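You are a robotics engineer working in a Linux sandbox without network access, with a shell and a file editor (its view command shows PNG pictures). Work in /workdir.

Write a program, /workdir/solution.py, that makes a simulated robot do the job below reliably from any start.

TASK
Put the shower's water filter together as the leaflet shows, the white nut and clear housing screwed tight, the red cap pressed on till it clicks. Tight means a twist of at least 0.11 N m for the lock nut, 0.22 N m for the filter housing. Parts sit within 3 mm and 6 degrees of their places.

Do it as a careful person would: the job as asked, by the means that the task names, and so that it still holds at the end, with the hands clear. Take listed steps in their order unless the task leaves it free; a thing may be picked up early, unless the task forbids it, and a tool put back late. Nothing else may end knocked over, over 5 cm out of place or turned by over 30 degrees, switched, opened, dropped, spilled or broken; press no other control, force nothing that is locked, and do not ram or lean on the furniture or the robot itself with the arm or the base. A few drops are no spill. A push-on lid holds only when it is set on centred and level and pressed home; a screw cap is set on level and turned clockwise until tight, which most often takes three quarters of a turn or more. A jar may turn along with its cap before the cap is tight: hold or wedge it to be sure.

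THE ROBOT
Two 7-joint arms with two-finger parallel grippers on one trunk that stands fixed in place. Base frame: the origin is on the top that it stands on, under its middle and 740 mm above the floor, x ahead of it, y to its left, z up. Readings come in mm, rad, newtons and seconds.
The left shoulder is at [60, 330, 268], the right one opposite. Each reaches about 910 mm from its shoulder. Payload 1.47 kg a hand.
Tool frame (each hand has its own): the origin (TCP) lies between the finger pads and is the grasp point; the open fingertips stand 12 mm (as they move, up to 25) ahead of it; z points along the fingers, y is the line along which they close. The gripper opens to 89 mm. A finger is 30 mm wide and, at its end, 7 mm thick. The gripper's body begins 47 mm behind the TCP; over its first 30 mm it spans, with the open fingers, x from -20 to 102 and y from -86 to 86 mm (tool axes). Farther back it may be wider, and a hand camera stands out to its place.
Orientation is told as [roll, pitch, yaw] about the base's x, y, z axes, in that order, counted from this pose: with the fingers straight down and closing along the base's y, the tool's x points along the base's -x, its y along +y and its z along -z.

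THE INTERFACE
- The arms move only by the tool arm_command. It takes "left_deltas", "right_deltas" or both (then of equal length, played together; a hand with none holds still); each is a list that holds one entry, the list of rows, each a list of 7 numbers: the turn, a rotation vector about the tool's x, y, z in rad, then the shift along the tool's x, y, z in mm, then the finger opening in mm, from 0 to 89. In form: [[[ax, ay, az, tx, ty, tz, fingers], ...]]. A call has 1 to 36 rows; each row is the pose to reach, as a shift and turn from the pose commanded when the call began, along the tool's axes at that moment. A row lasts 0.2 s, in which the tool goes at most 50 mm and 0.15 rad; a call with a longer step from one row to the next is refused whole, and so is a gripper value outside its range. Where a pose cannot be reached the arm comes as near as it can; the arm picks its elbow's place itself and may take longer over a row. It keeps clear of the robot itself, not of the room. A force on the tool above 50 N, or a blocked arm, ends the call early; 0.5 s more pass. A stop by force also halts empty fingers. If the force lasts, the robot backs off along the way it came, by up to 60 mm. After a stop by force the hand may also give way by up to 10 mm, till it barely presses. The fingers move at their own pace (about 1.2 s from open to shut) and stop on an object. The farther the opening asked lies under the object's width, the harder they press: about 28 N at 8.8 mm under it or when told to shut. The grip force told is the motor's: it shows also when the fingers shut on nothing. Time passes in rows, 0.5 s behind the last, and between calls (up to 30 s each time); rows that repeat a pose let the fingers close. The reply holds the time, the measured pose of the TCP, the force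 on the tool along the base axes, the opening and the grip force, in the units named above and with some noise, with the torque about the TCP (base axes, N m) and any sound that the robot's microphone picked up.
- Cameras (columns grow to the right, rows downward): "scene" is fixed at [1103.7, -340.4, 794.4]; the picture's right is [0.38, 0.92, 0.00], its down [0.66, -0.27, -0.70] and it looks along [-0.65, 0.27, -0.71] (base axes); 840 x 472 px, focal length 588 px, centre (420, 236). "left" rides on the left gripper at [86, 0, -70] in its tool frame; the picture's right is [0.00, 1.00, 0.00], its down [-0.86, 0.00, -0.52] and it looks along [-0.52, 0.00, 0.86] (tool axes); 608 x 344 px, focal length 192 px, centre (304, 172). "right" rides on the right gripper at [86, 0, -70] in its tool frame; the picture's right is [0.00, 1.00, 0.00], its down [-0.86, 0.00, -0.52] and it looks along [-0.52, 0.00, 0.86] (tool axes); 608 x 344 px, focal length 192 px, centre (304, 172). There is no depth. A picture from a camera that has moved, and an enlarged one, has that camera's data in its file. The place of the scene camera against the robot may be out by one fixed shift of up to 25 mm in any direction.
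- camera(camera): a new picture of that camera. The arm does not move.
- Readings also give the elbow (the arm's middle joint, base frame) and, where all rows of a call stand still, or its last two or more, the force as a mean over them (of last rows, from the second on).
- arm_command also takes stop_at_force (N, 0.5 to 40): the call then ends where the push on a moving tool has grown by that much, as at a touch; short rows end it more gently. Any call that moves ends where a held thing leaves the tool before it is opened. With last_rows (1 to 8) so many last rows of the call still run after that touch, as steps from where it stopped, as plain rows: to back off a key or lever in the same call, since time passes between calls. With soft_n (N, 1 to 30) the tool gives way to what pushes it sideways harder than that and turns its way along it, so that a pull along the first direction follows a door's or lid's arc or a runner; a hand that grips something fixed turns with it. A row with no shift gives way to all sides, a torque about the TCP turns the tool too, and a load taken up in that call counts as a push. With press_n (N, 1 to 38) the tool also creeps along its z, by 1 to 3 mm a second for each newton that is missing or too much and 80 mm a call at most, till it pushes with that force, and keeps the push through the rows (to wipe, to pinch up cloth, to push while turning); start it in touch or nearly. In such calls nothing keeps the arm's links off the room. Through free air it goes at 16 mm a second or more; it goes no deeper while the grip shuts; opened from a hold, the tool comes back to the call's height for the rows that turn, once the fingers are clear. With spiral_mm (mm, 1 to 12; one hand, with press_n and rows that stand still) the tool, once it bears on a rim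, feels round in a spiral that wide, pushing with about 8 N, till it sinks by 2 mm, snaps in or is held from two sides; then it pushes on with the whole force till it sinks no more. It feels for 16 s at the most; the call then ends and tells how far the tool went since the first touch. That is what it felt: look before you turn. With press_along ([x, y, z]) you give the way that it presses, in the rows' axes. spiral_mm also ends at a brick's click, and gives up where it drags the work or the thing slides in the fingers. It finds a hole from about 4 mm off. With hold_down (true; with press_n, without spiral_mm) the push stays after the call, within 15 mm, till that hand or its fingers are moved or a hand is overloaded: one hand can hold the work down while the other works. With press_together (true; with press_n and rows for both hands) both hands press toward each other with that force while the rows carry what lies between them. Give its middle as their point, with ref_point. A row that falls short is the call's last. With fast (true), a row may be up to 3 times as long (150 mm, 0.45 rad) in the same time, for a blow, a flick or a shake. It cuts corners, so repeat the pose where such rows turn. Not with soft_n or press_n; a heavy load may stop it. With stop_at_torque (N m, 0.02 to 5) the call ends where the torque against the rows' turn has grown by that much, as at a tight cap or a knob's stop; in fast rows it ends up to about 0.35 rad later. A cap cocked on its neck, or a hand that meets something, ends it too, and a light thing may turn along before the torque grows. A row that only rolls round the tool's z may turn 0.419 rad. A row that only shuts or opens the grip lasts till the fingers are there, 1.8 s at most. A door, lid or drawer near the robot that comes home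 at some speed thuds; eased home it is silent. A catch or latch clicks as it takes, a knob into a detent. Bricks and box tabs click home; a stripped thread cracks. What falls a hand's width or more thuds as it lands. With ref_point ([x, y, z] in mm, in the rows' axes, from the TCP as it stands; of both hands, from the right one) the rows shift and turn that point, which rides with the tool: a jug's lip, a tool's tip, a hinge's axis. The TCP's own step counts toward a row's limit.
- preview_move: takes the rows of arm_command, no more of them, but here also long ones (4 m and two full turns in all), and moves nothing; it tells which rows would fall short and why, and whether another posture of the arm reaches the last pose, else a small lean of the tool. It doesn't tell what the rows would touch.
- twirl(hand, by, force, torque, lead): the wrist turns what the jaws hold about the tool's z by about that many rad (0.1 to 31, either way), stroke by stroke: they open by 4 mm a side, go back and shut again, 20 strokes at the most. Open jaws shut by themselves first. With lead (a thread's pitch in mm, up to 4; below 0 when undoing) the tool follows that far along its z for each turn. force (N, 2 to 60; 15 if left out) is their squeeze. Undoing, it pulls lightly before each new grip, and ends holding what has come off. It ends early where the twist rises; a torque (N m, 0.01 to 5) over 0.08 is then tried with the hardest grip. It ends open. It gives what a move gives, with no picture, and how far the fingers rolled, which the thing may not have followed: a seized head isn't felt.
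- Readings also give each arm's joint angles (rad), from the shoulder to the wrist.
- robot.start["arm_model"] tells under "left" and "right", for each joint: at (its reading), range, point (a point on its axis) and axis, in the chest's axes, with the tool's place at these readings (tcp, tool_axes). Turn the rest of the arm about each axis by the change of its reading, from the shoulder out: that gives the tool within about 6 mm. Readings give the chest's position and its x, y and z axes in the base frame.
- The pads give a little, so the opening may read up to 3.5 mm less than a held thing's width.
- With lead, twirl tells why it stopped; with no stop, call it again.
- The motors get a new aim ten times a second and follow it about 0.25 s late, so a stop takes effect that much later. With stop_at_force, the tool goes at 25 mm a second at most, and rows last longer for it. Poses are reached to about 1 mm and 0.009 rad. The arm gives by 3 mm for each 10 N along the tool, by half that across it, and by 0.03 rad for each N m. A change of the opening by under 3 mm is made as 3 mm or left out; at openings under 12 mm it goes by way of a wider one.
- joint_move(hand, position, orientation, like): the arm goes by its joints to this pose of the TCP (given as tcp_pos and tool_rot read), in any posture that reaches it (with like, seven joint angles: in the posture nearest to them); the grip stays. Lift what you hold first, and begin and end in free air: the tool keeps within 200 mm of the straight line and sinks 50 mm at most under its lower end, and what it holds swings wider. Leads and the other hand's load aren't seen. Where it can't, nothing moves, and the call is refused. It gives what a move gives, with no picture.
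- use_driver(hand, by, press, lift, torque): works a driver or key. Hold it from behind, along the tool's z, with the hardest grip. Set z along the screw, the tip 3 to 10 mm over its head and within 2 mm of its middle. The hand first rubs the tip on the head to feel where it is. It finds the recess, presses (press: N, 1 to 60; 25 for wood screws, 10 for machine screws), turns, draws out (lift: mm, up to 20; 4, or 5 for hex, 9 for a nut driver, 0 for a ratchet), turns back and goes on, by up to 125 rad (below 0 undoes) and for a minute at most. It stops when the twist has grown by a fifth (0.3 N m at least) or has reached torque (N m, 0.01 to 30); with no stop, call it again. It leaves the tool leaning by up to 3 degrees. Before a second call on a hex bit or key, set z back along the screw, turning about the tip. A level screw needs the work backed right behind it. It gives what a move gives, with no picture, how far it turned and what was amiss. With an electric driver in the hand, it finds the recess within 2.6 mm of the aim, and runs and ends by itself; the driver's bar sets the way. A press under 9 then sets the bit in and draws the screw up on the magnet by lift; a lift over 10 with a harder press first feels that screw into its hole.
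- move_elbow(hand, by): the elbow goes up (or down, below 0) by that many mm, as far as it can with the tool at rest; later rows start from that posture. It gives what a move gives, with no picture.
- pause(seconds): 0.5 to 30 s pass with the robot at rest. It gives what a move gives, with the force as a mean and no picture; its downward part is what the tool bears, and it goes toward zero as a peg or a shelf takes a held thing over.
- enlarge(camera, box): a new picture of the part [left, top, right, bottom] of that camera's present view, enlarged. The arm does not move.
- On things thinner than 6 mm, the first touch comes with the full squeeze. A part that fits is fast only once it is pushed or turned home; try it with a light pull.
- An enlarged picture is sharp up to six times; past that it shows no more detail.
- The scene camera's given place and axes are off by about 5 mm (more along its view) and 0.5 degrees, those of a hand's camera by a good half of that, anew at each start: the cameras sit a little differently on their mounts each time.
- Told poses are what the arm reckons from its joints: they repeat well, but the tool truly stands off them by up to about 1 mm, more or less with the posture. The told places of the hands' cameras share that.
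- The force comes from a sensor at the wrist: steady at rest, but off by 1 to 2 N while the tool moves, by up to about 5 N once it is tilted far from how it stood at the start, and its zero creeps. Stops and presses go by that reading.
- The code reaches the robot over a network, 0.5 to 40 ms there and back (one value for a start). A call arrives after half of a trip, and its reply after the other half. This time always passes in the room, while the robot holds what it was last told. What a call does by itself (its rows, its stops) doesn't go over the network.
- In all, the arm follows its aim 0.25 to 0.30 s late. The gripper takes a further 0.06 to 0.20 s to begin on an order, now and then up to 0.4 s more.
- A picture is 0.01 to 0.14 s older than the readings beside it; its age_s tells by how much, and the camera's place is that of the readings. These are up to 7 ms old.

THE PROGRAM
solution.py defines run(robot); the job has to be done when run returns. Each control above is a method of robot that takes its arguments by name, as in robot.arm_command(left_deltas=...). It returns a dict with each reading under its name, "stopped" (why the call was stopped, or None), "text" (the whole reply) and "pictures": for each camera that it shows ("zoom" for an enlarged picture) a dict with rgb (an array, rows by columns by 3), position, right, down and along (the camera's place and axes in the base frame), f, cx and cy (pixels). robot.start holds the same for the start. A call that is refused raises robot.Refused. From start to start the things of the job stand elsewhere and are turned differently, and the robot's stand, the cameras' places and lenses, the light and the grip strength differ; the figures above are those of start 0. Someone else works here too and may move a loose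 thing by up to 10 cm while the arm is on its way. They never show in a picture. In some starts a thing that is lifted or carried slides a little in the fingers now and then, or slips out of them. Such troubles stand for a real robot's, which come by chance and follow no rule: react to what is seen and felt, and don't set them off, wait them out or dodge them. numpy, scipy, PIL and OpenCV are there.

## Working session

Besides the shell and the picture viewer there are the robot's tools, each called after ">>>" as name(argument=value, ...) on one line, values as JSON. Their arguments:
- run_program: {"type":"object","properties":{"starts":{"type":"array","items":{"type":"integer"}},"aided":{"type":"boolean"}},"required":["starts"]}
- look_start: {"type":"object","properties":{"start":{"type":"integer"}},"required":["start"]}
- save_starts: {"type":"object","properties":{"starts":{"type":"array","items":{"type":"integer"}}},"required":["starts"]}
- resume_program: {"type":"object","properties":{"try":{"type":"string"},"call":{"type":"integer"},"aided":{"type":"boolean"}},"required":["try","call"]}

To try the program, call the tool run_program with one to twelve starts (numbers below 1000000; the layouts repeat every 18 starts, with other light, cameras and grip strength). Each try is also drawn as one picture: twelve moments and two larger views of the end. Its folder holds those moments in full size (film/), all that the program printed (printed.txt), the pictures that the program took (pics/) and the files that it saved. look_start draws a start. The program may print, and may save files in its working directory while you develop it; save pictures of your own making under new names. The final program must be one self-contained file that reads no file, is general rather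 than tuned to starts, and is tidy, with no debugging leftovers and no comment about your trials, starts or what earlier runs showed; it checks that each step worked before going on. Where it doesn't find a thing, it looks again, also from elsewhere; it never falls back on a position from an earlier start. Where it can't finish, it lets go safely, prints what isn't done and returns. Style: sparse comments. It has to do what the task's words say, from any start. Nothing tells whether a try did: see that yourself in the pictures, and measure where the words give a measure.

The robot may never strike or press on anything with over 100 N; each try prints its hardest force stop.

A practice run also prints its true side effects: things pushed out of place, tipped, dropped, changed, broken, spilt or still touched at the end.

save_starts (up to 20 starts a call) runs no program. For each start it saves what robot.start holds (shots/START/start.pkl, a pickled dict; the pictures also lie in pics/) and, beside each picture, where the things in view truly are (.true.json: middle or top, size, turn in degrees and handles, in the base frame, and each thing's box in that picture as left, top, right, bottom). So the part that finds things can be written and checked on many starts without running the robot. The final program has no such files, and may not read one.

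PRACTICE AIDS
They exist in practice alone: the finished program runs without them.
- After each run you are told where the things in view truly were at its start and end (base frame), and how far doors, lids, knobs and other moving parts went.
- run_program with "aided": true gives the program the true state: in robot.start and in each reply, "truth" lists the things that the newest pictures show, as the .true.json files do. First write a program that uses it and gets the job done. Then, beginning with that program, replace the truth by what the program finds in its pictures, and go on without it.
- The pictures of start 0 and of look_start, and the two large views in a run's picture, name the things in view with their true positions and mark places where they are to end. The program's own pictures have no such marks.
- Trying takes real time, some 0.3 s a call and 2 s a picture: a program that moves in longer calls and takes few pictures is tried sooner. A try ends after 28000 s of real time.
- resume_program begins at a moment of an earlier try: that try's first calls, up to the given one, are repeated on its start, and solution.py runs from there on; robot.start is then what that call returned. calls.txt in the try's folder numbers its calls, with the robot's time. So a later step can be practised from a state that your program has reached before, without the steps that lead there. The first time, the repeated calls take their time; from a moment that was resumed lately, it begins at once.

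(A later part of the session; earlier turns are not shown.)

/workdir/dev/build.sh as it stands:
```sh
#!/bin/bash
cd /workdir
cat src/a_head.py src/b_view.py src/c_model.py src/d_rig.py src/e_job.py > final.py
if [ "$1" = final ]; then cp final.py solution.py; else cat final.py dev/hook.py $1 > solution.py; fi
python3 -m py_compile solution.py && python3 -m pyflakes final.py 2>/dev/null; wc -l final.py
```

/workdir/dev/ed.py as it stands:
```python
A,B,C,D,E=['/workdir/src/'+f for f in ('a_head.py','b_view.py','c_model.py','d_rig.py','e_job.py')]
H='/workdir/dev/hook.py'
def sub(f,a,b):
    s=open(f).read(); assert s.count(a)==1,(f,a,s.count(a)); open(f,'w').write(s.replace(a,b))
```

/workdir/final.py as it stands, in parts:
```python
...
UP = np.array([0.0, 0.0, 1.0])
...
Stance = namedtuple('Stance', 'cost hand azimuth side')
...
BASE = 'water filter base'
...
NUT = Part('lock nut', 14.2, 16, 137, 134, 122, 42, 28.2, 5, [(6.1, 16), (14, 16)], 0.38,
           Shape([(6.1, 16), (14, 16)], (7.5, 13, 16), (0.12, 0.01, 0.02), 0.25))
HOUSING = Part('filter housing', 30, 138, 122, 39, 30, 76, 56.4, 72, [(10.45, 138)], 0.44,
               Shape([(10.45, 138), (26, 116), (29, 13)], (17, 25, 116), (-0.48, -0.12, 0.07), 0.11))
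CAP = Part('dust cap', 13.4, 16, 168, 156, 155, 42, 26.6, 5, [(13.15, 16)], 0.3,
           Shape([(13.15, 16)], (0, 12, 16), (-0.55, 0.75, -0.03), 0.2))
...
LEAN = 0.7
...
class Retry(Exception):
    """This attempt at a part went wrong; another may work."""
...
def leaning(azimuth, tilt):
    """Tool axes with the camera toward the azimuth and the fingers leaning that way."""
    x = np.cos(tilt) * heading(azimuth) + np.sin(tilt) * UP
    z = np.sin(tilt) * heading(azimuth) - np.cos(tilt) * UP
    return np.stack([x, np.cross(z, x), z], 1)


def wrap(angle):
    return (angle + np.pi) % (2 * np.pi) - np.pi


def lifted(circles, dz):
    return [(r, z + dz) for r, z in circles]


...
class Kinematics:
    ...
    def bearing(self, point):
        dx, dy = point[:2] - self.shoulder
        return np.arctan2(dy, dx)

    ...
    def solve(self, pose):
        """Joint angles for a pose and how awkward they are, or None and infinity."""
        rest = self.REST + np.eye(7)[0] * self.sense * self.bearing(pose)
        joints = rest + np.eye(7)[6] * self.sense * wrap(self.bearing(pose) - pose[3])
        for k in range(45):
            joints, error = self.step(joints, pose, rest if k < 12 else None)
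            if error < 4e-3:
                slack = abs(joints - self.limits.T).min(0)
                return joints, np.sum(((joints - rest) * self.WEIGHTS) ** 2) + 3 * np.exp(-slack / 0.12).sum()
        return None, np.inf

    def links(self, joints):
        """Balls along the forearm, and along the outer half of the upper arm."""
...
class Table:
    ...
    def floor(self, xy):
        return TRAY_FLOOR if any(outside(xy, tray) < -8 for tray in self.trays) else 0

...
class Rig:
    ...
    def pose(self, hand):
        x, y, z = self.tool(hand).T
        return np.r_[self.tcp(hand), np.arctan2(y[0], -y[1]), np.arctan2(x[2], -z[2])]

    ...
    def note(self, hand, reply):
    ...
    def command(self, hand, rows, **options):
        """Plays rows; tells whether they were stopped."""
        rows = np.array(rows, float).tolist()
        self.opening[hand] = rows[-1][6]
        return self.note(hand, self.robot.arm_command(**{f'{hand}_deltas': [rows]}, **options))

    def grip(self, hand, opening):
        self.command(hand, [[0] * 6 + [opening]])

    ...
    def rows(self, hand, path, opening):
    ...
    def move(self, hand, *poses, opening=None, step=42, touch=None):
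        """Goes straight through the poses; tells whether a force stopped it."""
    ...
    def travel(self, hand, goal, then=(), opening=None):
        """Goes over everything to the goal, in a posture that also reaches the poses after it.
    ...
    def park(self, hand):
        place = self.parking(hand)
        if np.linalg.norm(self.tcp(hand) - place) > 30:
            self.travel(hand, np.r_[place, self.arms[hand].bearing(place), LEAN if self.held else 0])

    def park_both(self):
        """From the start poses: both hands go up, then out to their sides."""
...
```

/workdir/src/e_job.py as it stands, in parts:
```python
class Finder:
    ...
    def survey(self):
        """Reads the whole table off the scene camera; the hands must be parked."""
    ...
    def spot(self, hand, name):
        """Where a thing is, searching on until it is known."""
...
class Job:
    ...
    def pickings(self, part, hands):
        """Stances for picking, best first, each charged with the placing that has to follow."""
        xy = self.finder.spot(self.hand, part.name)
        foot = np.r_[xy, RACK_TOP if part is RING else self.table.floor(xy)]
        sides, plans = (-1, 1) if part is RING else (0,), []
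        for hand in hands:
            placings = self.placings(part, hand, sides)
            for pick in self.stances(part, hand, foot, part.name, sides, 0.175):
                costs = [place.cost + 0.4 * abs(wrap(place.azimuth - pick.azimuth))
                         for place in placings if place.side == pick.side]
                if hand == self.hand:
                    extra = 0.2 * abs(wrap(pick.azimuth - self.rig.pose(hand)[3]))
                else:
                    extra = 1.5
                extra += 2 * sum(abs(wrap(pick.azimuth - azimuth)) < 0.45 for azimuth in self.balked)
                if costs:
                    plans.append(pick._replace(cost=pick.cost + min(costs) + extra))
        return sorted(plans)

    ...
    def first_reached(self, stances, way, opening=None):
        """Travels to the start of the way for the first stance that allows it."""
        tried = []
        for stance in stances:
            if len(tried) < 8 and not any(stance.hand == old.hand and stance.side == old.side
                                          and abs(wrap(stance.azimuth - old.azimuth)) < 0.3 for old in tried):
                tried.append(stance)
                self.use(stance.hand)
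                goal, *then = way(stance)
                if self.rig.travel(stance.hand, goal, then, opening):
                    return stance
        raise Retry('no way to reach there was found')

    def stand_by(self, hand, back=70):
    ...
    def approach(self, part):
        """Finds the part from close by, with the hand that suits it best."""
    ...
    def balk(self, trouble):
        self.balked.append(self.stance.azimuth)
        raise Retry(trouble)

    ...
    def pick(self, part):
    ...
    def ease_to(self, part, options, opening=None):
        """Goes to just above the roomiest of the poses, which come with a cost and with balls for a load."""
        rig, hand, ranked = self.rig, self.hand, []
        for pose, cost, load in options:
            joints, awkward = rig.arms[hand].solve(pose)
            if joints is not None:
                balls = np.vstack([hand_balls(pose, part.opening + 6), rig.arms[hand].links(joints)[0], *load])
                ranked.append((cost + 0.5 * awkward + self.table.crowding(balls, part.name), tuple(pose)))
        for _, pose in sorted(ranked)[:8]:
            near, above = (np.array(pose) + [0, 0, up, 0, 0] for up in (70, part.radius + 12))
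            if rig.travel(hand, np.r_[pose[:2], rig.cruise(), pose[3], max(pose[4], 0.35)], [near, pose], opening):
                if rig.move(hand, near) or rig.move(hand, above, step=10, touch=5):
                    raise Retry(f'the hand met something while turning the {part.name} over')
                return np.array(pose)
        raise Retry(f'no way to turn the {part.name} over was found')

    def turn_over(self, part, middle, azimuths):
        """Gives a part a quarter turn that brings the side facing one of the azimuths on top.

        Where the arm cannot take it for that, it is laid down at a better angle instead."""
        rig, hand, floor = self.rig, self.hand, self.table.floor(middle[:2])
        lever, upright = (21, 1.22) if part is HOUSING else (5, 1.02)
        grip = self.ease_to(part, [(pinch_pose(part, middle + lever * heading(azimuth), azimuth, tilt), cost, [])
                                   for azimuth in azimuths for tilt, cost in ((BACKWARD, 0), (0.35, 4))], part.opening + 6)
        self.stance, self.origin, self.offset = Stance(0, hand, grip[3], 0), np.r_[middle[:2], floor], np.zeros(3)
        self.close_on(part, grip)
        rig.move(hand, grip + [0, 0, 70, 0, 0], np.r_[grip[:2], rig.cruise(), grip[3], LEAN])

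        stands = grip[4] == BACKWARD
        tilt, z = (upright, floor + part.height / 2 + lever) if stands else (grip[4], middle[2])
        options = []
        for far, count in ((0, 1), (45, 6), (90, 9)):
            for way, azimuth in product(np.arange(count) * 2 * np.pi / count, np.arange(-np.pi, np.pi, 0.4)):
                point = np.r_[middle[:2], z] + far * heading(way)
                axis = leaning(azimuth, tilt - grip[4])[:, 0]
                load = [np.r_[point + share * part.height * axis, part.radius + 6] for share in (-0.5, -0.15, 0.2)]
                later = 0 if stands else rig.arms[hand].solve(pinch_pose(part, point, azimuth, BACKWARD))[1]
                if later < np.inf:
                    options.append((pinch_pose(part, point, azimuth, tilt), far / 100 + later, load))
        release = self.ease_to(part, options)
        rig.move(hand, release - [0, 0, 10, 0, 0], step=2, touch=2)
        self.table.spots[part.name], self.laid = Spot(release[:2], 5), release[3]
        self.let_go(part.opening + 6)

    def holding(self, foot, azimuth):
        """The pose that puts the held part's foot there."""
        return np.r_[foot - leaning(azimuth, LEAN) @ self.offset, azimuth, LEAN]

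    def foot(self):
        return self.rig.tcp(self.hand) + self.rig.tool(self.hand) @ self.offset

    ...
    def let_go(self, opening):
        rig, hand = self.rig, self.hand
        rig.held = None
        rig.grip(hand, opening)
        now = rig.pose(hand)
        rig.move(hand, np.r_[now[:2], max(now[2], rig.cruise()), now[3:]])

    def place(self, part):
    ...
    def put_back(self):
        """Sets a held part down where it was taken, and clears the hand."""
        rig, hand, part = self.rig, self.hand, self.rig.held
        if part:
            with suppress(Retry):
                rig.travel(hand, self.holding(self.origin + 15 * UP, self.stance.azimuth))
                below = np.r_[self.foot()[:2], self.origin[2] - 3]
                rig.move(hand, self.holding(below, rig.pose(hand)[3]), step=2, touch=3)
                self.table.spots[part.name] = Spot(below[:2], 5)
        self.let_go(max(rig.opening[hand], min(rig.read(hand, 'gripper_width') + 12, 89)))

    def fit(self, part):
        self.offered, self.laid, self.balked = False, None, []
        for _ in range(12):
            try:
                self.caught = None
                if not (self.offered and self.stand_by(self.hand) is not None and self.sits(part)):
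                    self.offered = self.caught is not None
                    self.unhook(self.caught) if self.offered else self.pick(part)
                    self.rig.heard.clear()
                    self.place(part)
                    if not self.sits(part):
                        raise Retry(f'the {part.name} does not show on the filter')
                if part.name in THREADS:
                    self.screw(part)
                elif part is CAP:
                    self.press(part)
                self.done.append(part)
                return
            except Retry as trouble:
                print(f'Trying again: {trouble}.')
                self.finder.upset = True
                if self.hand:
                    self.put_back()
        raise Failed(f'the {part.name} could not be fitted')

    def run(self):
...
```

```bash
cd /workdir; tail -32 runs/031_start45/log.txt | grep -v "^  \|^Trace" | cut -c1-230; grep -B12 "Refused" runs/031_start45/log.txt | head -16 | cut -c1-230; echo; for s in 4 48 14; do grep -A3 "<- ease_to" runs/031_start$s/log.txt | grep "ease_to\|arm . 1  " | cut -c1-130; done; sed -n 228,258p runs/031_start48/log.txt | cut -c1-250
```

```text
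Refused: row 1 steps farther than a row can; nothing moved

  80.8 #126  first_reached -> St(17.5,l,-1.57,0)
  86.5 #127    . arm l 8 {stop_at_f:5} [194.100,-232.700,75.800] F [-0.600,-0.500,-0.100] M 0.070 w 54.000 j [0.48, 0.74, 1.09, 2.18, 1.12, -0.45, -1.62]  
  86.5 #128    . pic 18 {camera:left, box:[234,183,377,264]} 
  86.5 #128    truth gold cartridge [195.000,-236.000,14.000] [4.000,24.000] tilt 0
  86.5 #128  fit [194.0, -237.0] [[6.400,24],[19.450,24],[21.050,24]] 8 -> [[193.8, -236.4],0.705]
  87.2 #129    . arm l 1  [194.200,-232.700,58.500] F [-0.700,-0.200,-0.100] M 0.090 w 54.000 j [0.48, 0.82, 1.09, 2.18, 1.03, -0.5, -1.58]  
  89.0 #130    . arm l 6 {stop_at_f:3} [193.900,-232.100,37.400] F [-0.500,-0.500,-0.100] M 0.070 w 54.000 j [0.48, 0.91, 1.08, 2.19, 0.94, -0.55, -1.55]  
  90.6 #131    . arm l 1  [194.200,-231.800,37.500] F [-0.400,0.000,0.000] M 0.070 w 42.400 j [0.48, 0.91, 1.08, 2.19, 0.94, -0.55, -1.55]  
  90.6 #131 put_back
  92.7 #133    . arm l 10  [193.300,-231.500,176.500] F [-0.400,-0.600,-1.000] M 0.060 w 42.400 j [0.34, 0.72, 1.37, 1.93, 1.84, -0.59, -2.35]  
  92.7 #133  travel -> False
  93.6 #134    . arm l 36 {stop_at_f:3} [193.700,-231.400,176.100] F [-0.500,-0.500,-0.900] M 0.070 w 42.400 j [0.34, 0.72, 1.37, 1.93, 1.84, -0.59, -2.35]  
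  93.6 #134 !! put_back Refused('row 1 steps farther than a row can; nothing moved')
--
  File "solution.py", line 627, in <genexpr>
    return any(self.command(hand, self.rows(hand, path[k:k + size], opening), **options)

  53.7 #30  <- ease_to [192.24, -68.9, 29.62, 0.29, -0.35]
  57.9 #32    . arm l 1  [192.100,-69.200,29.800] F [-0.200,-0.200,0.500] M 0.000 w 41.600 j [0.39, 0.34, 0.72, 2.4, 0.23, 0.56, 1
  71.3 #42  <- ease_to [187.13, -58.8, 23.7, -1.94, 1.02]
  75.2 #44    . arm l 1  [187.400,-58.600,39.300] F [-1.100,0.700,1.200] M 0.180 w 59.900 j [2.59, -1.33, -1.8, 2.77, 0.73, -0.35,
  89.0 #55   <- ease_to [185.91, -56.78, 36.47, 1.21, -0.35]
  93.2 #57     . arm l 1  [186.200,-57.000,36.400] F [-0.800,0.200,0.500] M 0.040 w 42.900 j [-0.48, 1.36, 1.45, 2.55, -1.61, 0.98
 106.6 #66   <- ease_to [187.27, -53.59, 23.7, -1.94, 1.02]
 111.8 #68     . arm l 1  [187.900,-53.500,26.900] F [-1.300,0.800,1.300] M 0.200 w 59.900 j [2.58, -1.36, -1.86, 2.77, 0.66, -0.3
 181.4 #115  <- ease_to [637.07, -145.51, 34.7, 5.04, -0.35]
 184.6 #117    . arm r 1  [636.400,-145.600,34.300] F [-0.200,0.100,0.300] M 0.010 w 28.900 j [-0.6, 1.18, 1.14, 1.55, -0.78, 1.06
 197.9 #122  <- ease_to [634.83, -150.09, 26.31, 1.66, 1.02]
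 201.7 #124    . arm r 1  [634.400,-150.400,34.800] F [0.000,0.200,0.500] M 0.010 w 48.100 j [-0.94, 1.75, 1.43, 1.61, -0.76, 0.99
 217.0 #135   <- ease_to [631.82, -144.19, 34.8, 4.71, -0.35]
 220.2 #137     . arm r 1  [632.100,-144.400,35.200] F [0.100,0.000,0.500] M 0.000 w 29.200 j [-0.56, 0.95, 0.94, 1.74, -0.55, 0.7
 234.1 #143   <- ease_to [588.15, -70.25, 26.31, 1.66, 1.02]
 239.0 #145     . arm r 1  [587.900,-69.900,25.500] F [0.100,0.200,0.500] M 0.030 w 48.100 j [-0.13, 1.45, 0.51, 0.8, -2.58, -1.13
 283.3 #182  <- ease_to [692.9, -124.63, 34.72, 1.87, -0.35]
 286.6 #184    . arm r 1  [693.200,-124.200,36.000] F [-0.200,-0.100,0.400] M 0.010 w 26.700 j [0.52, 0.95, -0.17, 1.21, -0.24, 1.
 296.8 #189  <- ease_to [646.49, -149.68, 26.32, 1.26, 1.02]
 300.6 #191    . arm r 1  [646.100,-149.800,34.000] F [-0.200,0.400,0.500] M -0.020 w 48.100 j [-0.24, 0.75, 0.35, 1.85, 1.36, 0.7
 315.3 #202   <- ease_to [647.09, -142.25, 34.02, 4.4, -0.35]
 318.6 #204     . arm r 1  [647.600,-142.300,33.800] F [-0.300,0.200,0.200] M -0.010 w 26.700 j [0.41, 0.66, -0.19, 1.76, 0.71, 0.
 332.3 #209   <- ease_to [645.83, -146.11, 26.32, 1.26, 1.02]
 336.7 #211     . arm r 1  [646.000,-146.000,29.500] F [-0.300,0.300,0.600] M -0.040 w 48.100 j [0.22, 1.27, -0.53, 1.26, -1.38, -
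  50.4 #27  <- ease_to [575.06, -101.02, 33.62, 2.76, -0.35]
  54.5 #29    . arm r 1  [575.600,-100.300,34.800] F [-0.500,0.100,2.600] M 0.010 w 41.200 j [1.38, 0.79, -0.91, 2.04, 0.68, 0.46,
  66.2 #34  <- ease_to [662.3, -111.27, 27.7, 0.46, 1.02]
  70.7 #36    . arm r 1  [662.700,-111.800,38.600] F [-0.700,0.100,-0.900] M -0.060 w 60.400 j [1.1, 0.84, -0.79, 1.99, 2.7, 0.63,
  79.8 #50   <- ease_to [671.69, -101.62, 36.47, 0.52, 0.35]
  84.1 #52     . arm r 1  [671.500,-101.800,36.600] F [-0.200,0.000,-0.400] M 0.000 w 42.900 j [0.94, 0.83, -0.68, 1.71, 1.01, 0.5
 156.4 #101  <- ease_to [493.46, 294.73, 34.7, 0.69, -0.35]
 159.8 #103    . arm l 1  [493.500,294.900,35.100] F [0.200,0.300,0.700] M 0.040 w 27.700 j [-0.14, 0.4, 0.13, 2.11, 0.2, 0.92, 0.
 247.1 #149  <- ease_to [494.42, 343.44, 34.72, 5.55, -0.35]
 250.4 #151    . arm l 1  [494.200,343.500,35.000] F [-0.300,0.500,-0.400] M 0.010 w 26.700 j [2.4, -0.59, -2.27, 2.07, -0.73, 1.1
 267.6 #158  <- ease_to [566.91, 399.18, 26.32, 2.46, 1.02]
 271.7 #160    . arm l 1  [566.400,399.300,34.600] F [0.200,1.100,0.300] M 0.120 w 48.500 j [0.35, 1.22, -0.49, 0.97, -0.14, 1.84,
 285.9 #170   <- ease_to [562.87, 402.62, 34.02, 5.65, -0.35]
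 289.8 #172     . arm l 1  [563.300,402.300,33.300] F [0.200,0.300,-0.400] M 0.030 w 26.400 j [0.57, 0.75, -0.74, 1.78, 0.28, 1.06
 306.6 #179   <- ease_to [651.01, 395.78, 26.32, 2.06, 1.02]
 311.2 #181     . arm l 1  [650.300,394.100,54.600] F [-0.100,1.200,-0.800] M 0.050 w 48.500 j [0.29, 1.27, -0.26, 0.77, -0.54, 1.
 323.5 #193   <- ease_to [641.7, 401.01, 30.02, 1.97, -0.35]
 346.2 #205   <- ease_to [646.4, 390.74, 30.02, 1.93, 0.35]
 349.6 #207     . arm l 1  [646.200,390.300,30.000] F [-0.100,1.000,-0.500] M 0.030 w 26.700 j [0.05, 0.75, -0.06, 1.56, -0.34, 1.
 359.4 #212   <- ease_to [640.54, 389.08, 30.02, 0.46, 0.35]
 364.2 #214     . arm l 1  [640.400,388.900,28.500] F [0.500,0.600,-0.700] M 0.000 w 47.500 j [-0.07, 0.53, -0.04, 2.07, -0.44, 0.
 384.8 #228   <- ease_to [651.63, 393.7, 30.02, 0.43, -0.35]
 388.1 #230     . arm l 1  [651.700,393.800,30.300] F [-0.100,0.800,-0.100] M 0.040 w 26.700 j [-0.18, 0.95, 0.06, 1.16, 0.05, 1.3
 402.4 #237   <- ease_to [711.81, 431.82, 22.32, 1.66, 1.02]
 407.0 #239     . arm l 1  [711.800,431.300,24.600] F [0.500,1.100,-0.200] M 0.080 w 47.500 j [0.29, 1.19, -0.28, 1.04, -0.75, 1.3
 443.8 #268  <- ease_to [505.9, 426.39, 107.49, 2.4, -0.35]
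 448.6 #270    . arm l 1  [505.800,426.700,107.700] F [0.700,0.700,0.100] M -0.030 w 56.800 j [0.08, 0.06, -0.38, 2.4, 0.62, 0.58,
 460.7 #277  <- ease_to [535.54, 400.44, 98.93, 2.46, 1.22]
 467.8 #279    . arm l 1  [535.900,400.500,88.800] F [0.000,0.900,-0.100] M 0.090 w 81.800 j [0.24, 1.13, -0.19, 1.0, -0.47, 2.06,
 481.3 #289   <- ease_to [534.31, 402.18, 45.69, 5.58, -0.35]
 486.0 #291     . arm l 1  [534.100,402.300,45.800] F [-0.400,0.500,-0.100] M 0.080 w 55.400 j [2.35, -0.68, -2.29, 1.89, -0.77, 1
 499.4 #298   <- ease_to [514.14, 432.42, 98.93, -1.54, 1.22]
 505.7 #300     . arm l 1  [514.700,432.800,97.500] F [0.600,0.100,0.100] M -0.070 w 81.800 j [-0.75, 0.73, 0.12, 1.72, 0.82, 1.62
  50.4 #37  <- ease_to [266.15, -154.36, 33.62, 1.46, -0.35]
  54.6 #39    . arm r 1  [265.800,-154.500,34.600] F [-0.200,0.100,0.800] M 0.000 w 41.200 j [-0.57, -0.22, 1.46, 2.72, 0.02, 0.74
  67.5 #45  <- ease_to [264.59, -150.84, 27.7, -1.54, 1.02]
  71.2 #47    . arm r 1  [264.700,-150.900,43.900] F [0.000,0.200,-0.100] M 0.010 w 60.100 j [-0.04, 1.09, 1.23, 2.14, -0.97, 2.01
  83.9 #57   <- ease_to [259.27, -150.14, 40.47, 1.6, -0.35]
  88.1 #59     . arm r 1  [259.100,-149.900,39.900] F [-0.200,0.000,0.400] M 0.010 w 42.800 j [-1.64, 0.08, 2.52, 2.72, -0.39, 0.7
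 110.4 #79   <- ease_to [254.78, -179.62, 40.47, 5.02, -0.35]
 114.8 #81     . arm r 1  [254.600,-180.000,40.100] F [0.400,-0.100,0.400] M 0.020 w 42.800 j [0.6, -0.34, -0.1, 3.05, 0.71, 0.47,
 123.8 #86   <- ease_to [256.65, -156.22, 27.7, -1.94, 1.02]
 129.0 #88     . arm r 1  [256.700,-156.100,30.200] F [0.200,-0.100,-0.300] M -0.030 w 60.100 j [0.83, 0.53, 0.11, 2.14, -0.27, 1.
 176.2 #119  <- ease_to [639.05, -146.01, 34.7, 5.04, -0.35]
 179.4 #121    . arm r 1  [639.000,-146.200,35.100] F [0.200,-0.500,0.200] M 0.010 w 28.800 j [2.58, -1.12, -2.08, 1.55, -0.68, 1.
 192.3 #126  <- ease_to [636.83, -150.59, 26.31, 1.66, 1.02]
 196.0 #128    . arm r 1  [636.800,-150.900,36.500] F [0.400,-0.600,-0.100] M 0.040 w 48.000 j [2.2, -1.77, -1.69, 1.6, -0.78, 1.0
 210.8 #139   <- ease_to [641.15, -143.61, 34.8, 4.83, -0.35]
 214.1 #141     . arm r 1  [640.800,-144.000,34.800] F [0.300,-0.300,0.200] M 0.010 w 28.800 j [2.52, -1.14, -2.04, 1.62, -0.78, 0
 227.8 #146   <- ease_to [641.15, -147.69, 26.31, 1.66, 1.02]
 232.2 #148     . arm r 1  [640.700,-147.500,29.400] F [0.500,-0.800,0.000] M 0.060 w 48.000 j [2.23, -1.75, -1.72, 1.57, -0.75, 0
 271.5 #183  <- ease_to [694.89, -123.08, 34.72, 1.87, -0.35]
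 274.8 #185    . arm r 1  [695.300,-123.500,34.100] F [0.100,-0.100,-0.400] M -0.010 w 26.700 j [0.54, 0.96, -0.19, 1.19, -0.22, 1
 287.4 #192  <- ease_to [654.48, -70.86, 26.32, 1.66, 1.02]
 292.2 #194    . arm r 1  [654.500,-71.000,29.200] F [0.400,-0.700,-0.100] M 0.050 w 47.600 j [-0.12, 0.97, 0.35, 1.48, 0.93, 0.98
 309.2 #206   <- ease_to [656.91, -64.95, 30.02, 4.75, -0.35]
 312.4 #208     . arm r 1  [657.500,-64.600,30.600] F [0.300,-0.600,-0.600] M 0.010 w 26.700 j [0.22, 0.81, 0.15, 1.5, 0.32, 0.76,
 330.3 #216   <- ease_to [651.82, -68.29, 22.32, 1.26, 1.02]
 334.6 #218     . arm r 1  [652.700,-68.200,25.800] F [0.400,-0.700,-0.200] M 0.090 w 48.000 j [0.11, 0.78, 0.12, 1.76, 1.59, 0.77
 146.5 #97 <- approach [[484.87, 287.7],3,None]
 146.5 #97 turn_over lock nut [484.87, 287.7, 18.0] [-0.1, 0.69, 1.47, 2.26, 3.04, 3.83, 4.61, 5.4]
 146.5 #97  ease_to
 152.2 #99     . arm l 20  [493.500,294.600,205.900] F [0.300,0.200,-0.300] M 0.010 w 47.900 j [-0.11, -0.24, 0.28, 2.44, -0.3, 0.73, 1.06]  
 152.2 #99   travel -> True
 154.1 #100     . arm l 7  [493.600,294.900,104.300] F [-0.300,0.800,-0.100] M 0.060 w 47.900 j [-0.16, 0.26, 0.14, 2.08, 0.21, 1.09, 0.55]  
 156.4 #101     . arm l 5 {stop_at_f:5} [493.100,294.600,60.900] F [-0.100,0.300,-0.200] M 0.030 w 47.900 j [-0.14, 0.34, 0.14, 2.1, 0.2, 0.99, 0.54]  
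 156.4 #101  <- ease_to [493.46, 294.73, 34.7, 0.69, -0.35]
 158.4 #102    . arm l 7 {stop_at_f:3} [493.500,294.900,34.900] F [0.200,0.400,0.100] M 0.020 w 47.900 j [-0.14, 0.4, 0.13, 2.11, 0.2, 0.92, 0.53]  
 159.8 #103    . arm l 1  [493.500,294.900,35.100] F [0.200,0.300,0.700] M 0.040 w 27.700 j [-0.14, 0.4, 0.13, 2.11, 0.2, 0.92, 0.53]  
 162.7 #104    . arm l 12  [494.000,294.400,209.800] F [0.500,0.700,-0.700] M -0.010 w 27.700 j [-0.16, -0.32, 0.41, 2.57, -0.83, 0.59, 1.58]  
 162.7 #104  ease_to
 162.7 #105     . preview left hand would fall short: row 7, 8, 9 (row 7: the arm would meet the robot's body; short by 1.0 mm and 0.419 rad; another posture of the arm reaches the last pose)
 162.7 #105   swing left [490.36, 301.82, 210.0, -1.94, 1.02]
 165.2 #106      . arm l 6  [493.600,295.000,395.200] F [0.300,0.900,-0.900] M -0.040 w 27.700 j [-0.03, -0.49, 0.29, 2.22, -0.5, 1.01, 1.13]  
 170.3 #107      . joi l 0 {like:[-0.339,0.238,-0.035,1.497..7]} [490.100,301.900,395.000] F [0.400,0.100,-0.200] M -0.030 w 27.700 j [-0.34, 0.24, -0.03, 1.5, 0.81, 2.08, -2.17]  
 170.3 #107   <- swing True
 172.1 #109     . arm l 6  [490.400,302.000,210.100] F [0.300,0.100,0.100] M -0.020 w 27.700 j [-0.31, 0.36, -0.02, 1.82, 0.72, 1.72, -2.46]  
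 172.1 #109   travel -> True
 173.5 #110     . arm l 4  [496.900,299.900,120.100] F [0.000,-1.200,4.400] M -0.020 w 27.700 j [-0.3, 0.5, -0.01, 1.87, 0.71, 1.54, -2.58] stopped in row 4 (left hand): the force on the tool passed its limit at 50 N (the readings 
 173.5 #110  !! ease_to Retry('the hand met something while turning the lock nut over')
 173.5 #110 !! turn_over Retry('the hand met something while turning the lock nut over')
 173.5 #110 put_back
 173.5 #110  swing left [484.87, 287.7, 19.0, 0.69, 0.7]
 175.9 #111     . arm l 9  [496.800,300.500,395.500] F [0.100,0.300,-0.400] M 0.010 w 27.700 j [-0.36, 0.26, 0.01, 1.46, 0.78, 2.06, -2.15]  
 180.9 #112     . joi l 0 {like:[-0.116,-0.533,0.373,2.248..7]} [484.800,287.700,394.600] F [0.700,1.000,-1.100] M -0.030 w 27.700 j [-0.12, -0.53, 0.38, 2.25, -0.43, 1.0, 1.09]  
 180.9 #112  <- swing True
 183.7 #114    . arm l 10  [487.200,285.900,31.900] F [-3.000,1.000,3.400] M 0.000 w 27.700 j [-0.5, 0.29, 0.77, 2.53, -1.74, 0.74, 2.48] stopped in row 10 (left hand): the force on the tool passed its limit at 50 N (the reading 
 183.7 #114  travel -> False
 184.6 #115    . arm l 16 {stop_at_f:3} [487.200,285.900,31.900] F [-1.500,1.500,3.000] M 0.000 w 27.700 j [-0.5, 0.29, 0.77, 2.53, -1.74, 0.74, 2.48] stopped in row 2 (left hand): the force on the tool changed by as much as was asked; the c 
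 186.6 #116    . arm l 1  [487.100,285.800,31.800] F [0.300,0.900,-0.800] M -0.040 w 39.600 j [-0.49, 0.29, 0.76, 2.53, -1.74, 0.74, 2.48]  
```

```bash
cd /workdir; cat > /tmp/p.py <<'E'
from ed import *
sub(C,"""                slack = abs(joints - self.limits.T).min(0)
                return joints, np.sum(((joints - rest) * self.WEIGHTS) ** 2) + 3 * np.exp(-slack / 0.12).sum()
""","""                slack = abs(joints - self.limits.T).min(0)
                awkward = np.sum(((joints - rest) * self.WEIGHTS) ** 2) + 3 * np.exp(-slack / 0.12).sum()
                by_other_arm = np.linalg.norm(pose[:2] - self.shoulder * [1, -1]) < 215
                return joints, awkward + 16 * by_other_arm
""")
sub(D,"""        self.opening[hand] = rows[-1][6]
        return self.note(hand, self.robot.arm_command(**{f'{hand}_deltas': [rows]}, **options))
""","""        try:
            reply = self.robot.arm_command(**{f'{hand}_deltas': [rows]}, **options)
        except self.robot.Refused as reason:
            raise Retry(f'a move was refused ({reason})') from reason
        self.opening[hand] = rows[-1][6]
        return self.note(hand, reply)
""")
sub(E,"""                extra += 2 * sum(abs(wrap(pick.azimuth - azimuth)) < 0.45 for azimuth in self.balked)
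""","""                extra += 2 * sum(alike(pick, old, 0.45) for old in self.balked)
""")
sub(E,"""            if len(tried) < 8 and not any(stance.hand == old.hand and stance.side == old.side
                                          and abs(wrap(stance.azimuth - old.azimuth)) < 0.3 for old in tried):
""","""            if len(tried) < 8 and not any(alike(stance, old, 0.3) for old in tried):
""")
sub(E,"""                    return stance
        raise Retry('no way to reach there was found')""","""                    return stance
        self.balked += tried
        raise Retry('no way to reach there was found')""")
sub(E,"self.balked.append(self.stance.azimuth)","self.balked.append(self.stance)")
sub(A,"""def lifted(circles, dz):""","""def alike(one, other, angle):
    return (one.hand, one.side) == (other.hand, other.side) and abs(wrap(one.azimuth - other.azimuth)) < angle


def lifted(circles, dz):""")
sub(E,"""                if rig.move(hand, near) or rig.move(hand, above, step=10, touch=5):""","""                if rig.move(hand, near, above, step=15, touch=5):""")
sub(E,"""        self.stance, self.origin, self.offset = Stance(0, hand, grip[3], 0), np.r_[middle[:2], floor], np.zeros(3)
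""","""        self.stance, self.origin = Stance(0, hand, grip[3], 0), np.r_[middle[:2], floor]
        self.offset = leaning(0, LEAN).T @ UP * -(0.6 * part.height + 15)
""")
sub(E,"""                rig.travel(hand, self.holding(self.origin + 15 * UP, self.stance.azimuth))
                below = np.r_[self.foot()[:2], self.origin[2] - 3]
                rig.move(hand, self.holding(below, rig.pose(hand)[3]), step=2, touch=3)
""","""                rig.travel(hand, self.holding(self.origin + 50 * UP, self.stance.azimuth))
                below = np.r_[self.foot()[:2], self.origin[2] - 3]
                rig.move(hand, self.holding(below, rig.pose(hand)[3]), step=3, touch=3)
""")
sub(E,"""        if self.hand:
            self.rig.park(self.hand)
""","""        if self.hand:
            with suppress(Retry):
                self.rig.park(self.hand)
""")
E
cd dev && PYTHONPATH=. python3 /tmp/p.py; cd ..
cat > dev/x4.py <<'E'

def _tr(job, part, tag):
    job.rig.robot.camera(camera='scene'); job.rig.robot.camera(camera=job.hand)
    t = _T[part.name]; print(' ', tag, part.name, t['centre'], 'yaw', t['yaw'], 'tilt', t['tilt'], 't', _S['t'])
def _DEV(job):
    rig = job.rig
    rig.park_both(); job.finder.survey()
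    for tall in (BASE, HOUSING.name): job.finder.spot(None, tall)
    rng = np.random.default_rng(int(abs(rig.first['scene'].place[0]) * 1000))
    for part, how in ((CAP, 'flip'), (NUT, 'flip'), (HOUSING, 0.15), (HOUSING, 1.25)):
        job.balked = []; job.laid = None
        try:
            if part is HOUSING:
                job.pick(part); p = rig.pose(job.hand)
                rig.move(job.hand, p + [0, 0, 20, 0, 0], np.r_[p[:2], p[2] + 20, p[3], how]); job.let_go(89)
            else:
                xy = job.approach(part).xy; fl = job.table.floor(xy); b = rig.arms[job.hand].bearing(xy)
                job.turn_over(part, np.r_[xy, fl + 14], b + np.arange(8) * np.pi / 4)
                job.finder.upset = True; job.laid += np.pi
                try: job.pick(part)
                except Retry as e: print('setup', e)
                job.put_back()
        except (Retry, Failed) as e:
            print('setup', part.name, e); job.put_back()
        _tr(job, part, 'toppled')
        job.finder.upset = True; job.laid = None
        for _ in range(7):
            try:
                job.pick(part); break
            except Retry as e:
                print('   ', e); job.put_back(); _tr(job, part, '   now')
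            except Failed as e:
                print('FAILED', e); break
        job.put_back(); _tr(job, part, 'end')
    rig.park('right'); rig.park('left')
E
dev/build.sh dev/x4.py
```

```text
1380 final.py
```

>>> run_program(starts=[4,2,9,45], aided=true)

```text
start 4: the program ran to its end; ended at 352 s after 257 calls; force stops 0; side effects: none; picture: runs/032_start4/film.png
truly, at the start (base frame, mm): water filter base middle [462.0, -177.0, 69.0], turned -150.0 degrees; sealing ring middle [660.0, -216.0, 14.0], turned 90.0 degrees; steel strainer middle [339.0, -188.0, 9.0], turned 81.0 degrees; gold cartridge middle [180.0, -72.0, 10.0], turned -96.0 degrees; orange cartridge middle [265.0, -176.0, 14.0], turned 81.0 degrees; black cartridge middle [326.0, -267.0, 14.0], turned 81.0 degrees; sediment pad middle [191.0, -164.0, 9.0], turned 81.0 degrees; lock nut middle [635.0, -135.0, 12.0], turned 90.0 degrees; filter housing middle [772.0, -160.0, 73.0], turned 90.0 degrees; dust cap middle [698.0, -135.0, 12.0], turned 90.0 degrees; filter leaflet middle [658.0, 125.0, 133.0], turned 3.0 degrees; small red t-shirt middle [296.0, 146.0, 11.0], its own corners (two of the hem, then the upper outer ends) [[269.0, 255.0, 12.0], [343.0, 255.0, 8.0], [362.0, 176.0, 9.0], [231.0, 174.0, 11.0]], the middle of its top edge [291.0, 258.0, 8.0], 27% lying open; filter layer tray middle [258.0, -216.0, 7.0], turned -9.0 degrees
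truly, at the end (base frame, mm): water filter base middle [462.0, -177.0, 69.0], turned -150.0 degrees; sealing ring middle [656.0, -218.0, 14.0], turned 87.0 degrees; steel strainer middle [339.0, -188.0, 9.0], turned 81.0 degrees; gold cartridge middle [180.0, -72.0, 10.0], turned -96.0 degrees; orange cartridge middle [265.0, -176.0, 14.0], turned 81.0 degrees; black cartridge middle [326.0, -267.0, 14.0], turned 81.0 degrees; sediment pad middle [191.0, -164.0, 9.0], turned 81.0 degrees; lock nut middle [675.0, -128.0, 12.0], turned 60.0 degrees; filter housing middle [716.0, -155.0, 33.0], turned 110.0 degrees; dust cap middle [651.0, -56.0, 8.0], turned -92.0 degrees
setup the dust cap lay on its side
  toppled dust cap [650.0, -57.0, 8.0] yaw -92.0 tilt 0 t 121.8
  end dust cap [651.0, -56.0, 8.0] yaw -92.0 tilt 0 t 145.1
setup the lock nut lay on its side
  toppled lock nut [678.0, -137.0, 12.0] yaw 54.0 tilt 0 t 229.3
  end lock nut [678.0, -136.0, 12.0] yaw 55.0 tilt 0 t 252.9
  toppled filter housing [766.0, -161.0, 73.0] yaw 89.0 tilt 0 t 269.7
  end filter housing [766.0, -161.0, 73.0] yaw 89.0 tilt 0 t 299.3
  toppled filter housing [716.0, -155.0, 33.0] yaw 110.0 tilt 90 t 315.8
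    no way to turn the filter housing over was found
     now filter housing [716.0, -155.0, 33.0] yaw 110.0 tilt 90 t 322.2
    no way to turn the filter housing over was found
     now filter housing [716.0, -155.0, 33.0] yaw 110.0 tilt 90 t 326.3
    no way to turn the filter housing over was found
     now filter housing [716.0, -155.0, 33.0] yaw 110.0 tilt 90 t 330.3
    no way to turn the filter housing over was found
     now filter housing [716.0, -155.0, 33.0] yaw 110.0 tilt 90 t 334.4
    no way to turn the filter housing over was found
     now filter housing [716.0, -155.0, 33.0] yaw 110.0 tilt 90 t 338.5
    no way to turn the filter housing over was found
     now filter housing [716.0, -155.0, 33.0] yaw 110.0 tilt 90 t 342.6
    no way to turn the filter housing over was found
     now filter housing [716.0, -155.0, 33.0] yaw 110.0 tilt 90 t 346.7
  end filter housing [716.0, -155.0, 33.0] yaw 110.0 tilt 90 t 348.2
t 351.8 real 678 cpu 51

start 2: the program ran to its end; ended at 521 s after 298 calls; force stops 0; side effects: none; picture: runs/032_start2/film.png
truly, at the start (base frame, mm): water filter base middle [460.0, -3.0, 69.0], turned -50.0 degrees; sealing ring middle [551.0, 208.0, 14.0], turned 176.0 degrees; steel strainer middle [490.0, -125.0, 9.0], turned 180.0 degrees; gold cartridge middle [570.0, -216.0, 14.0], turned -9.0 degrees; orange cartridge middle [490.0, -200.0, 14.0], turned 180.0 degrees; black cartridge middle [570.0, -125.0, 14.0], turned 180.0 degrees; sediment pad middle [636.0, -292.0, 5.0], turned 132.0 degrees; lock nut middle [469.0, 189.0, 12.0], turned 176.0 degrees; filter housing middle [503.0, 324.0, 73.0], turned 176.0 degrees; dust cap middle [473.0, 252.0, 12.0], turned 176.0 degrees; filter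 leaflet middle [246.0, 164.0, 133.0], turned 92.0 degrees; filter housing tray middle [519.0, 260.0, 7.0], turned 86.0 degrees; filter layer tray middle [530.0, -200.0, 7.0], turned 90.0 degrees; small red t-shirt middle [204.0, -154.0, 11.0], its own corners (two of the hem, then the upper outer ends) [[95.0, -181.0, 12.0], [95.0, -107.0, 8.0], [174.0, -88.0, 9.0], [176.0, -219.0, 11.0]], the middle of its top edge [92.0, -159.0, 8.0], 27% lying open
truly, at the end (base frame, mm): water filter base middle [460.0, -3.0, 69.0], turned -50.0 degrees; sealing ring middle [551.0, 208.0, 14.0], turned 176.0 degrees; steel strainer middle [490.0, -125.0, 9.0], turned 180.0 degrees; gold cartridge middle [570.0, -216.0, 14.0], turned -9.0 degrees; orange cartridge middle [490.0, -200.0, 14.0], turned 180.0 degrees; black cartridge middle [570.0, -125.0, 14.0], turned 180.0 degrees; sediment pad middle [636.0, -292.0, 5.0], turned 132.0 degrees; lock nut middle [470.0, 189.0, 12.0], turned -126.0 degrees; filter housing middle [527.0, 312.0, 73.0], turned -15.0 degrees; dust cap middle [392.0, 217.0, 8.0], turned -52.0 degrees
  toppled dust cap [392.0, 218.0, 8.0] yaw -52.0 tilt 0 t 162.0
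  end dust cap [392.0, 217.0, 8.0] yaw -52.0 tilt 0 t 192.4
setup the lock nut lay on its side
  toppled lock nut [470.0, 190.0, 12.0] yaw -126.0 tilt 0 t 278.5
  end lock nut [470.0, 189.0, 12.0] yaw -126.0 tilt 0 t 302.7
  toppled filter housing [499.0, 275.0, 33.0] yaw 166.0 tilt 90 t 321.1
    the filter housing lay on its side
     now filter housing [499.0, 274.0, 73.0] yaw -174.0 tilt 0 t 359.5
  end filter housing [500.0, 274.0, 73.0] yaw -174.0 tilt 0 t 381.6
  toppled filter housing [479.0, 311.0, 33.0] yaw -171.0 tilt 90 t 398.8
    the filter housing lay on its side
     now filter housing [525.0, 312.0, 73.0] yaw -16.0 tilt 0 t 493.6
  end filter housing [527.0, 312.0, 73.0] yaw -15.0 tilt 0 t 515.8
t 520.5 real 886 cpu 65

start 9: the program ran to its end; ended at 291 s after 297 calls; force stops 0; side effects: none; picture: runs/032_start9/film.png
truly, at the start (base frame, mm): water filter base middle [489.0, -164.0, 69.0], turned -176.0 degrees; sealing ring middle [652.0, -206.0, 14.0], turned 89.0 degrees; steel strainer middle [330.0, -160.0, 9.0], turned 86.0 degrees; gold cartridge middle [195.0, -236.0, 14.0], turned -7.0 degrees; orange cartridge middle [255.0, -154.0, 14.0], turned 86.0 degrees; black cartridge middle [324.0, -239.0, 14.0], turned 86.0 degrees; sediment pad middle [180.0, -149.0, 9.0], turned 86.0 degrees; lock nut middle [628.0, -125.0, 12.0], turned 89.0 degrees; filter housing middle [765.0, -152.0, 73.0], turned 89.0 degrees; dust cap middle [691.0, -126.0, 12.0], turned 89.0 degrees; filter layer tray middle [252.0, -194.0, 7.0], turned -4.0 degrees; filter leaflet middle [710.0, 125.0, 133.0], turned -5.0 degrees; small red t-shirt middle [296.0, 146.0, 11.0], its own corners (two of the hem, then the upper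 outer ends) [[269.0, 255.0, 12.0], [343.0, 255.0, 8.0], [362.0, 176.0, 9.0], [231.0, 174.0, 11.0]], the middle of its top edge [291.0, 258.0, 8.0], 27% lying open
truly, at the end (base frame, mm): water filter base middle [489.0, -164.0, 69.0], turned -176.0 degrees; sealing ring middle [652.0, -206.0, 14.0], turned 89.0 degrees; steel strainer middle [330.0, -160.0, 9.0], turned 86.0 degrees; gold cartridge middle [195.0, -236.0, 14.0], turned -7.0 degrees; orange cartridge middle [255.0, -154.0, 14.0], turned 86.0 degrees; black cartridge middle [324.0, -239.0, 14.0], turned 86.0 degrees; sediment pad middle [180.0, -149.0, 9.0], turned 86.0 degrees; lock nut middle [681.0, -133.0, 12.0], turned 99.0 degrees; filter housing middle [807.0, -116.0, 39.0], turned 92.0 degrees; dust cap middle [600.0, -45.0, 8.0], turned 167.0 degrees
setup the dust cap lay on its side
  toppled dust cap [599.0, -45.0, 8.0] yaw 167.0 tilt 0 t 124.9
  end dust cap [600.0, -45.0, 8.0] yaw 167.0 tilt 0 t 151.9
setup lock nut the fingers met something at the lock nut
  toppled lock nut [680.0, -132.0, 12.0] yaw 100.0 tilt 0 t 173.5
  end lock nut [681.0, -133.0, 12.0] yaw 99.0 tilt 0 t 202.1
  toppled filter housing [807.0, -116.0, 39.0] yaw 92.0 tilt 84 t 220.0
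    no way to turn the filter housing over was found
     now filter housing [807.0, -116.0, 39.0] yaw 92.0 tilt 84 t 226.9
    no way to turn the filter housing over was found
     now filter housing [807.0, -116.0, 39.0] yaw 92.0 tilt 84 t 231.2
    no way to turn the filter housing over was found
     now filter housing [807.0, -116.0, 39.0] yaw 92.0 tilt 84 t 235.4
    no way to turn the filter housing over was found
     now filter housing [807.0, -116.0, 39.0] yaw 92.0 tilt 84 t 239.4
    no way to turn the filter housing over was found
     now filter housing [807.0, -116.0, 39.0] yaw 92.0 tilt 84 t 243.5
    no way to turn the filter housing over was found
     now filter housing [807.0, -116.0, 39.0] yaw 92.0 tilt 84 t 247.6
    no way to turn the filter housing over was found
     now filter housing [807.0, -116.0, 39.0] yaw 92.0 tilt 84 t 251.7
  end filter housing [807.0, -116.0, 39.0] yaw 92.0 tilt 84 t 253.2
setup filter housing no way to turn the filter housing over was found
  toppled filter housing [807.0, -116.0, 39.0] yaw 92.0 tilt 84 t 257.3
    no way to turn the filter housing over was found
     now filter housing [807.0, -116.0, 39.0] yaw 92.0 tilt 84 t 261.4
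    no way to turn the filter housing over was found
     now filter housing [807.0, -116.0, 39.0] yaw 92.0 tilt 84 t 265.6
    no way to turn the filter housing over was found
     now filter housing [807.0, -116.0, 39.0] yaw 92.0 tilt 84 t 269.6
    no way to turn the filter housing over was found
     now filter housing [807.0, -116.0, 39.0] yaw 92.0 tilt 84 t 273.6
    no way to turn the filter housing over was found
     now filter housing [807.0, -116.0, 39.0] yaw 92.0 tilt 84 t 277.6
    no way to turn the filter housing over was found
     now filter housing [807.0, -116.0, 39.0] yaw 92.0 tilt 84 t 281.7
    no way to turn the filter housing over was found
     now filter housing [807.0, -116.0, 39.0] yaw 92.0 tilt 84 t 285.8
  end filter housing [807.0, -116.0, 39.0] yaw 92.0 tilt 84 t 287.3
t 291.4 real 606 cpu 55

start 45: the program ran to its end; ended at 493 s after 346 calls; force stops 0; side effects: none; picture: runs/032_start45/film.png
truly, at the start (base frame, mm): water filter base middle [489.0, -164.0, 69.0], turned -176.0 degrees; sealing ring middle [652.0, -206.0, 14.0], turned 89.0 degrees; steel strainer middle [330.0, -160.0, 9.0], turned 86.0 degrees; gold cartridge middle [195.0, -236.0, 14.0], turned -7.0 degrees; orange cartridge middle [255.0, -154.0, 14.0], turned 86.0 degrees; black cartridge middle [324.0, -239.0, 14.0], turned 86.0 degrees; sediment pad middle [180.0, -149.0, 9.0], turned 86.0 degrees; lock nut middle [628.0, -125.0, 12.0], turned 89.0 degrees; filter housing middle [765.0, -152.0, 73.0], turned 89.0 degrees; dust cap middle [691.0, -126.0, 12.0], turned 89.0 degrees; small red t-shirt middle [296.0, 146.0, 11.0], its own corners (two of the hem, then the upper outer ends) [[269.0, 255.0, 12.0], [343.0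, 255.0, 8.0], [362.0, 176.0, 9.0], [231.0, 174.0, 11.0]], the middle of its top edge [291.0, 258.0, 8.0], 27% lying open; filter layer tray middle [252.0, -194.0, 7.0], turned -4.0 degrees; filter leaflet middle [710.0, 125.0, 133.0], turned -5.0 degrees; filter housing tray middle [703.0, -171.0, 7.0], turned -1.0 degrees
truly, at the end (base frame, mm): water filter base middle [490.0, -164.0, 69.0], turned -175.0 degrees; sealing ring middle [651.0, -207.0, 17.0], turned 91.0 degrees; steel strainer middle [330.0, -160.0, 9.0], turned 86.0 degrees; gold cartridge middle [195.0, -236.0, 14.0], turned -7.0 degrees; orange cartridge middle [255.0, -154.0, 14.0], turned 86.0 degrees; black cartridge middle [324.0, -239.0, 14.0], turned 86.0 degrees; sediment pad middle [180.0, -149.0, 9.0], turned 86.0 degrees; lock nut middle [672.0, -128.0, 12.0], turned 54.0 degrees; filter housing middle [702.0, -207.0, 41.0], turned 99.0 degrees; dust cap middle [600.0, -49.0, 8.0], turned -87.0 degrees
setup the dust cap lay on its side
  toppled dust cap [599.0, -49.0, 8.0] yaw -87.0 tilt 0 t 120.7
  end dust cap [600.0, -49.0, 8.0] yaw -87.0 tilt 0 t 144.5
setup the lock nut lay on its side
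  toppled lock nut [673.0, -126.0, 12.0] yaw 54.0 tilt 0 t 232.2
  end lock nut [673.0, -127.0, 12.0] yaw 55.0 tilt 0 t 256.2
  toppled filter housing [787.0, -107.0, 38.0] yaw 107.0 tilt 85 t 274.0
    the filter housing lay on its side
     now filter housing [738.0, -167.0, 33.0] yaw 23.0 tilt 90 t 316.5
    the filter housing lay on its side
     now filter housing [717.0, -224.0, 37.0] yaw -148.0 tilt 97 t 360.3
    the filter housing lay on its side
     now filter housing [735.0, -199.0, 73.0] yaw 85.0 tilt 0 t 400.2
  end filter housing [735.0, -199.0, 73.0] yaw 86.0 tilt 0 t 423.1
  toppled filter housing [702.0, -207.0, 41.0] yaw 99.0 tilt 82 t 440.0
    no way to turn the filter housing over was found
     now filter housing [702.0, -207.0, 41.0] yaw 99.0 tilt 82 t 464.5
    no way to turn the filter housing over was found
     now filter housing [702.0, -207.0, 41.0] yaw 99.0 tilt 82 t 468.5
    no way to turn the filter housing over was found
     now filter housing [702.0, -207.0, 41.0] yaw 99.0 tilt 82 t 472.5
    no way to turn the filter housing over was found
     now filter housing [702.0, -207.0, 41.0] yaw 99.0 tilt 82 t 476.4
    no way to turn the filter housing over was found
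     now filter housing [702.0, -207.0, 41.0] yaw 99.0 tilt 82 t 480.4
    no way to turn the filter housing over was found
     now filter housing [702.0, -207.0, 41.0] yaw 99.0 tilt 82 t 484.5
    no way to turn the filter housing over was found
     now filter housing [702.0, -207.0, 41.0] yaw 99.0 tilt 82 t 488.5
  end filter housing [702.0, -207.0, 41.0] yaw 99.0 tilt 82 t 490.0
t 493.4 real 938 cpu 73
```

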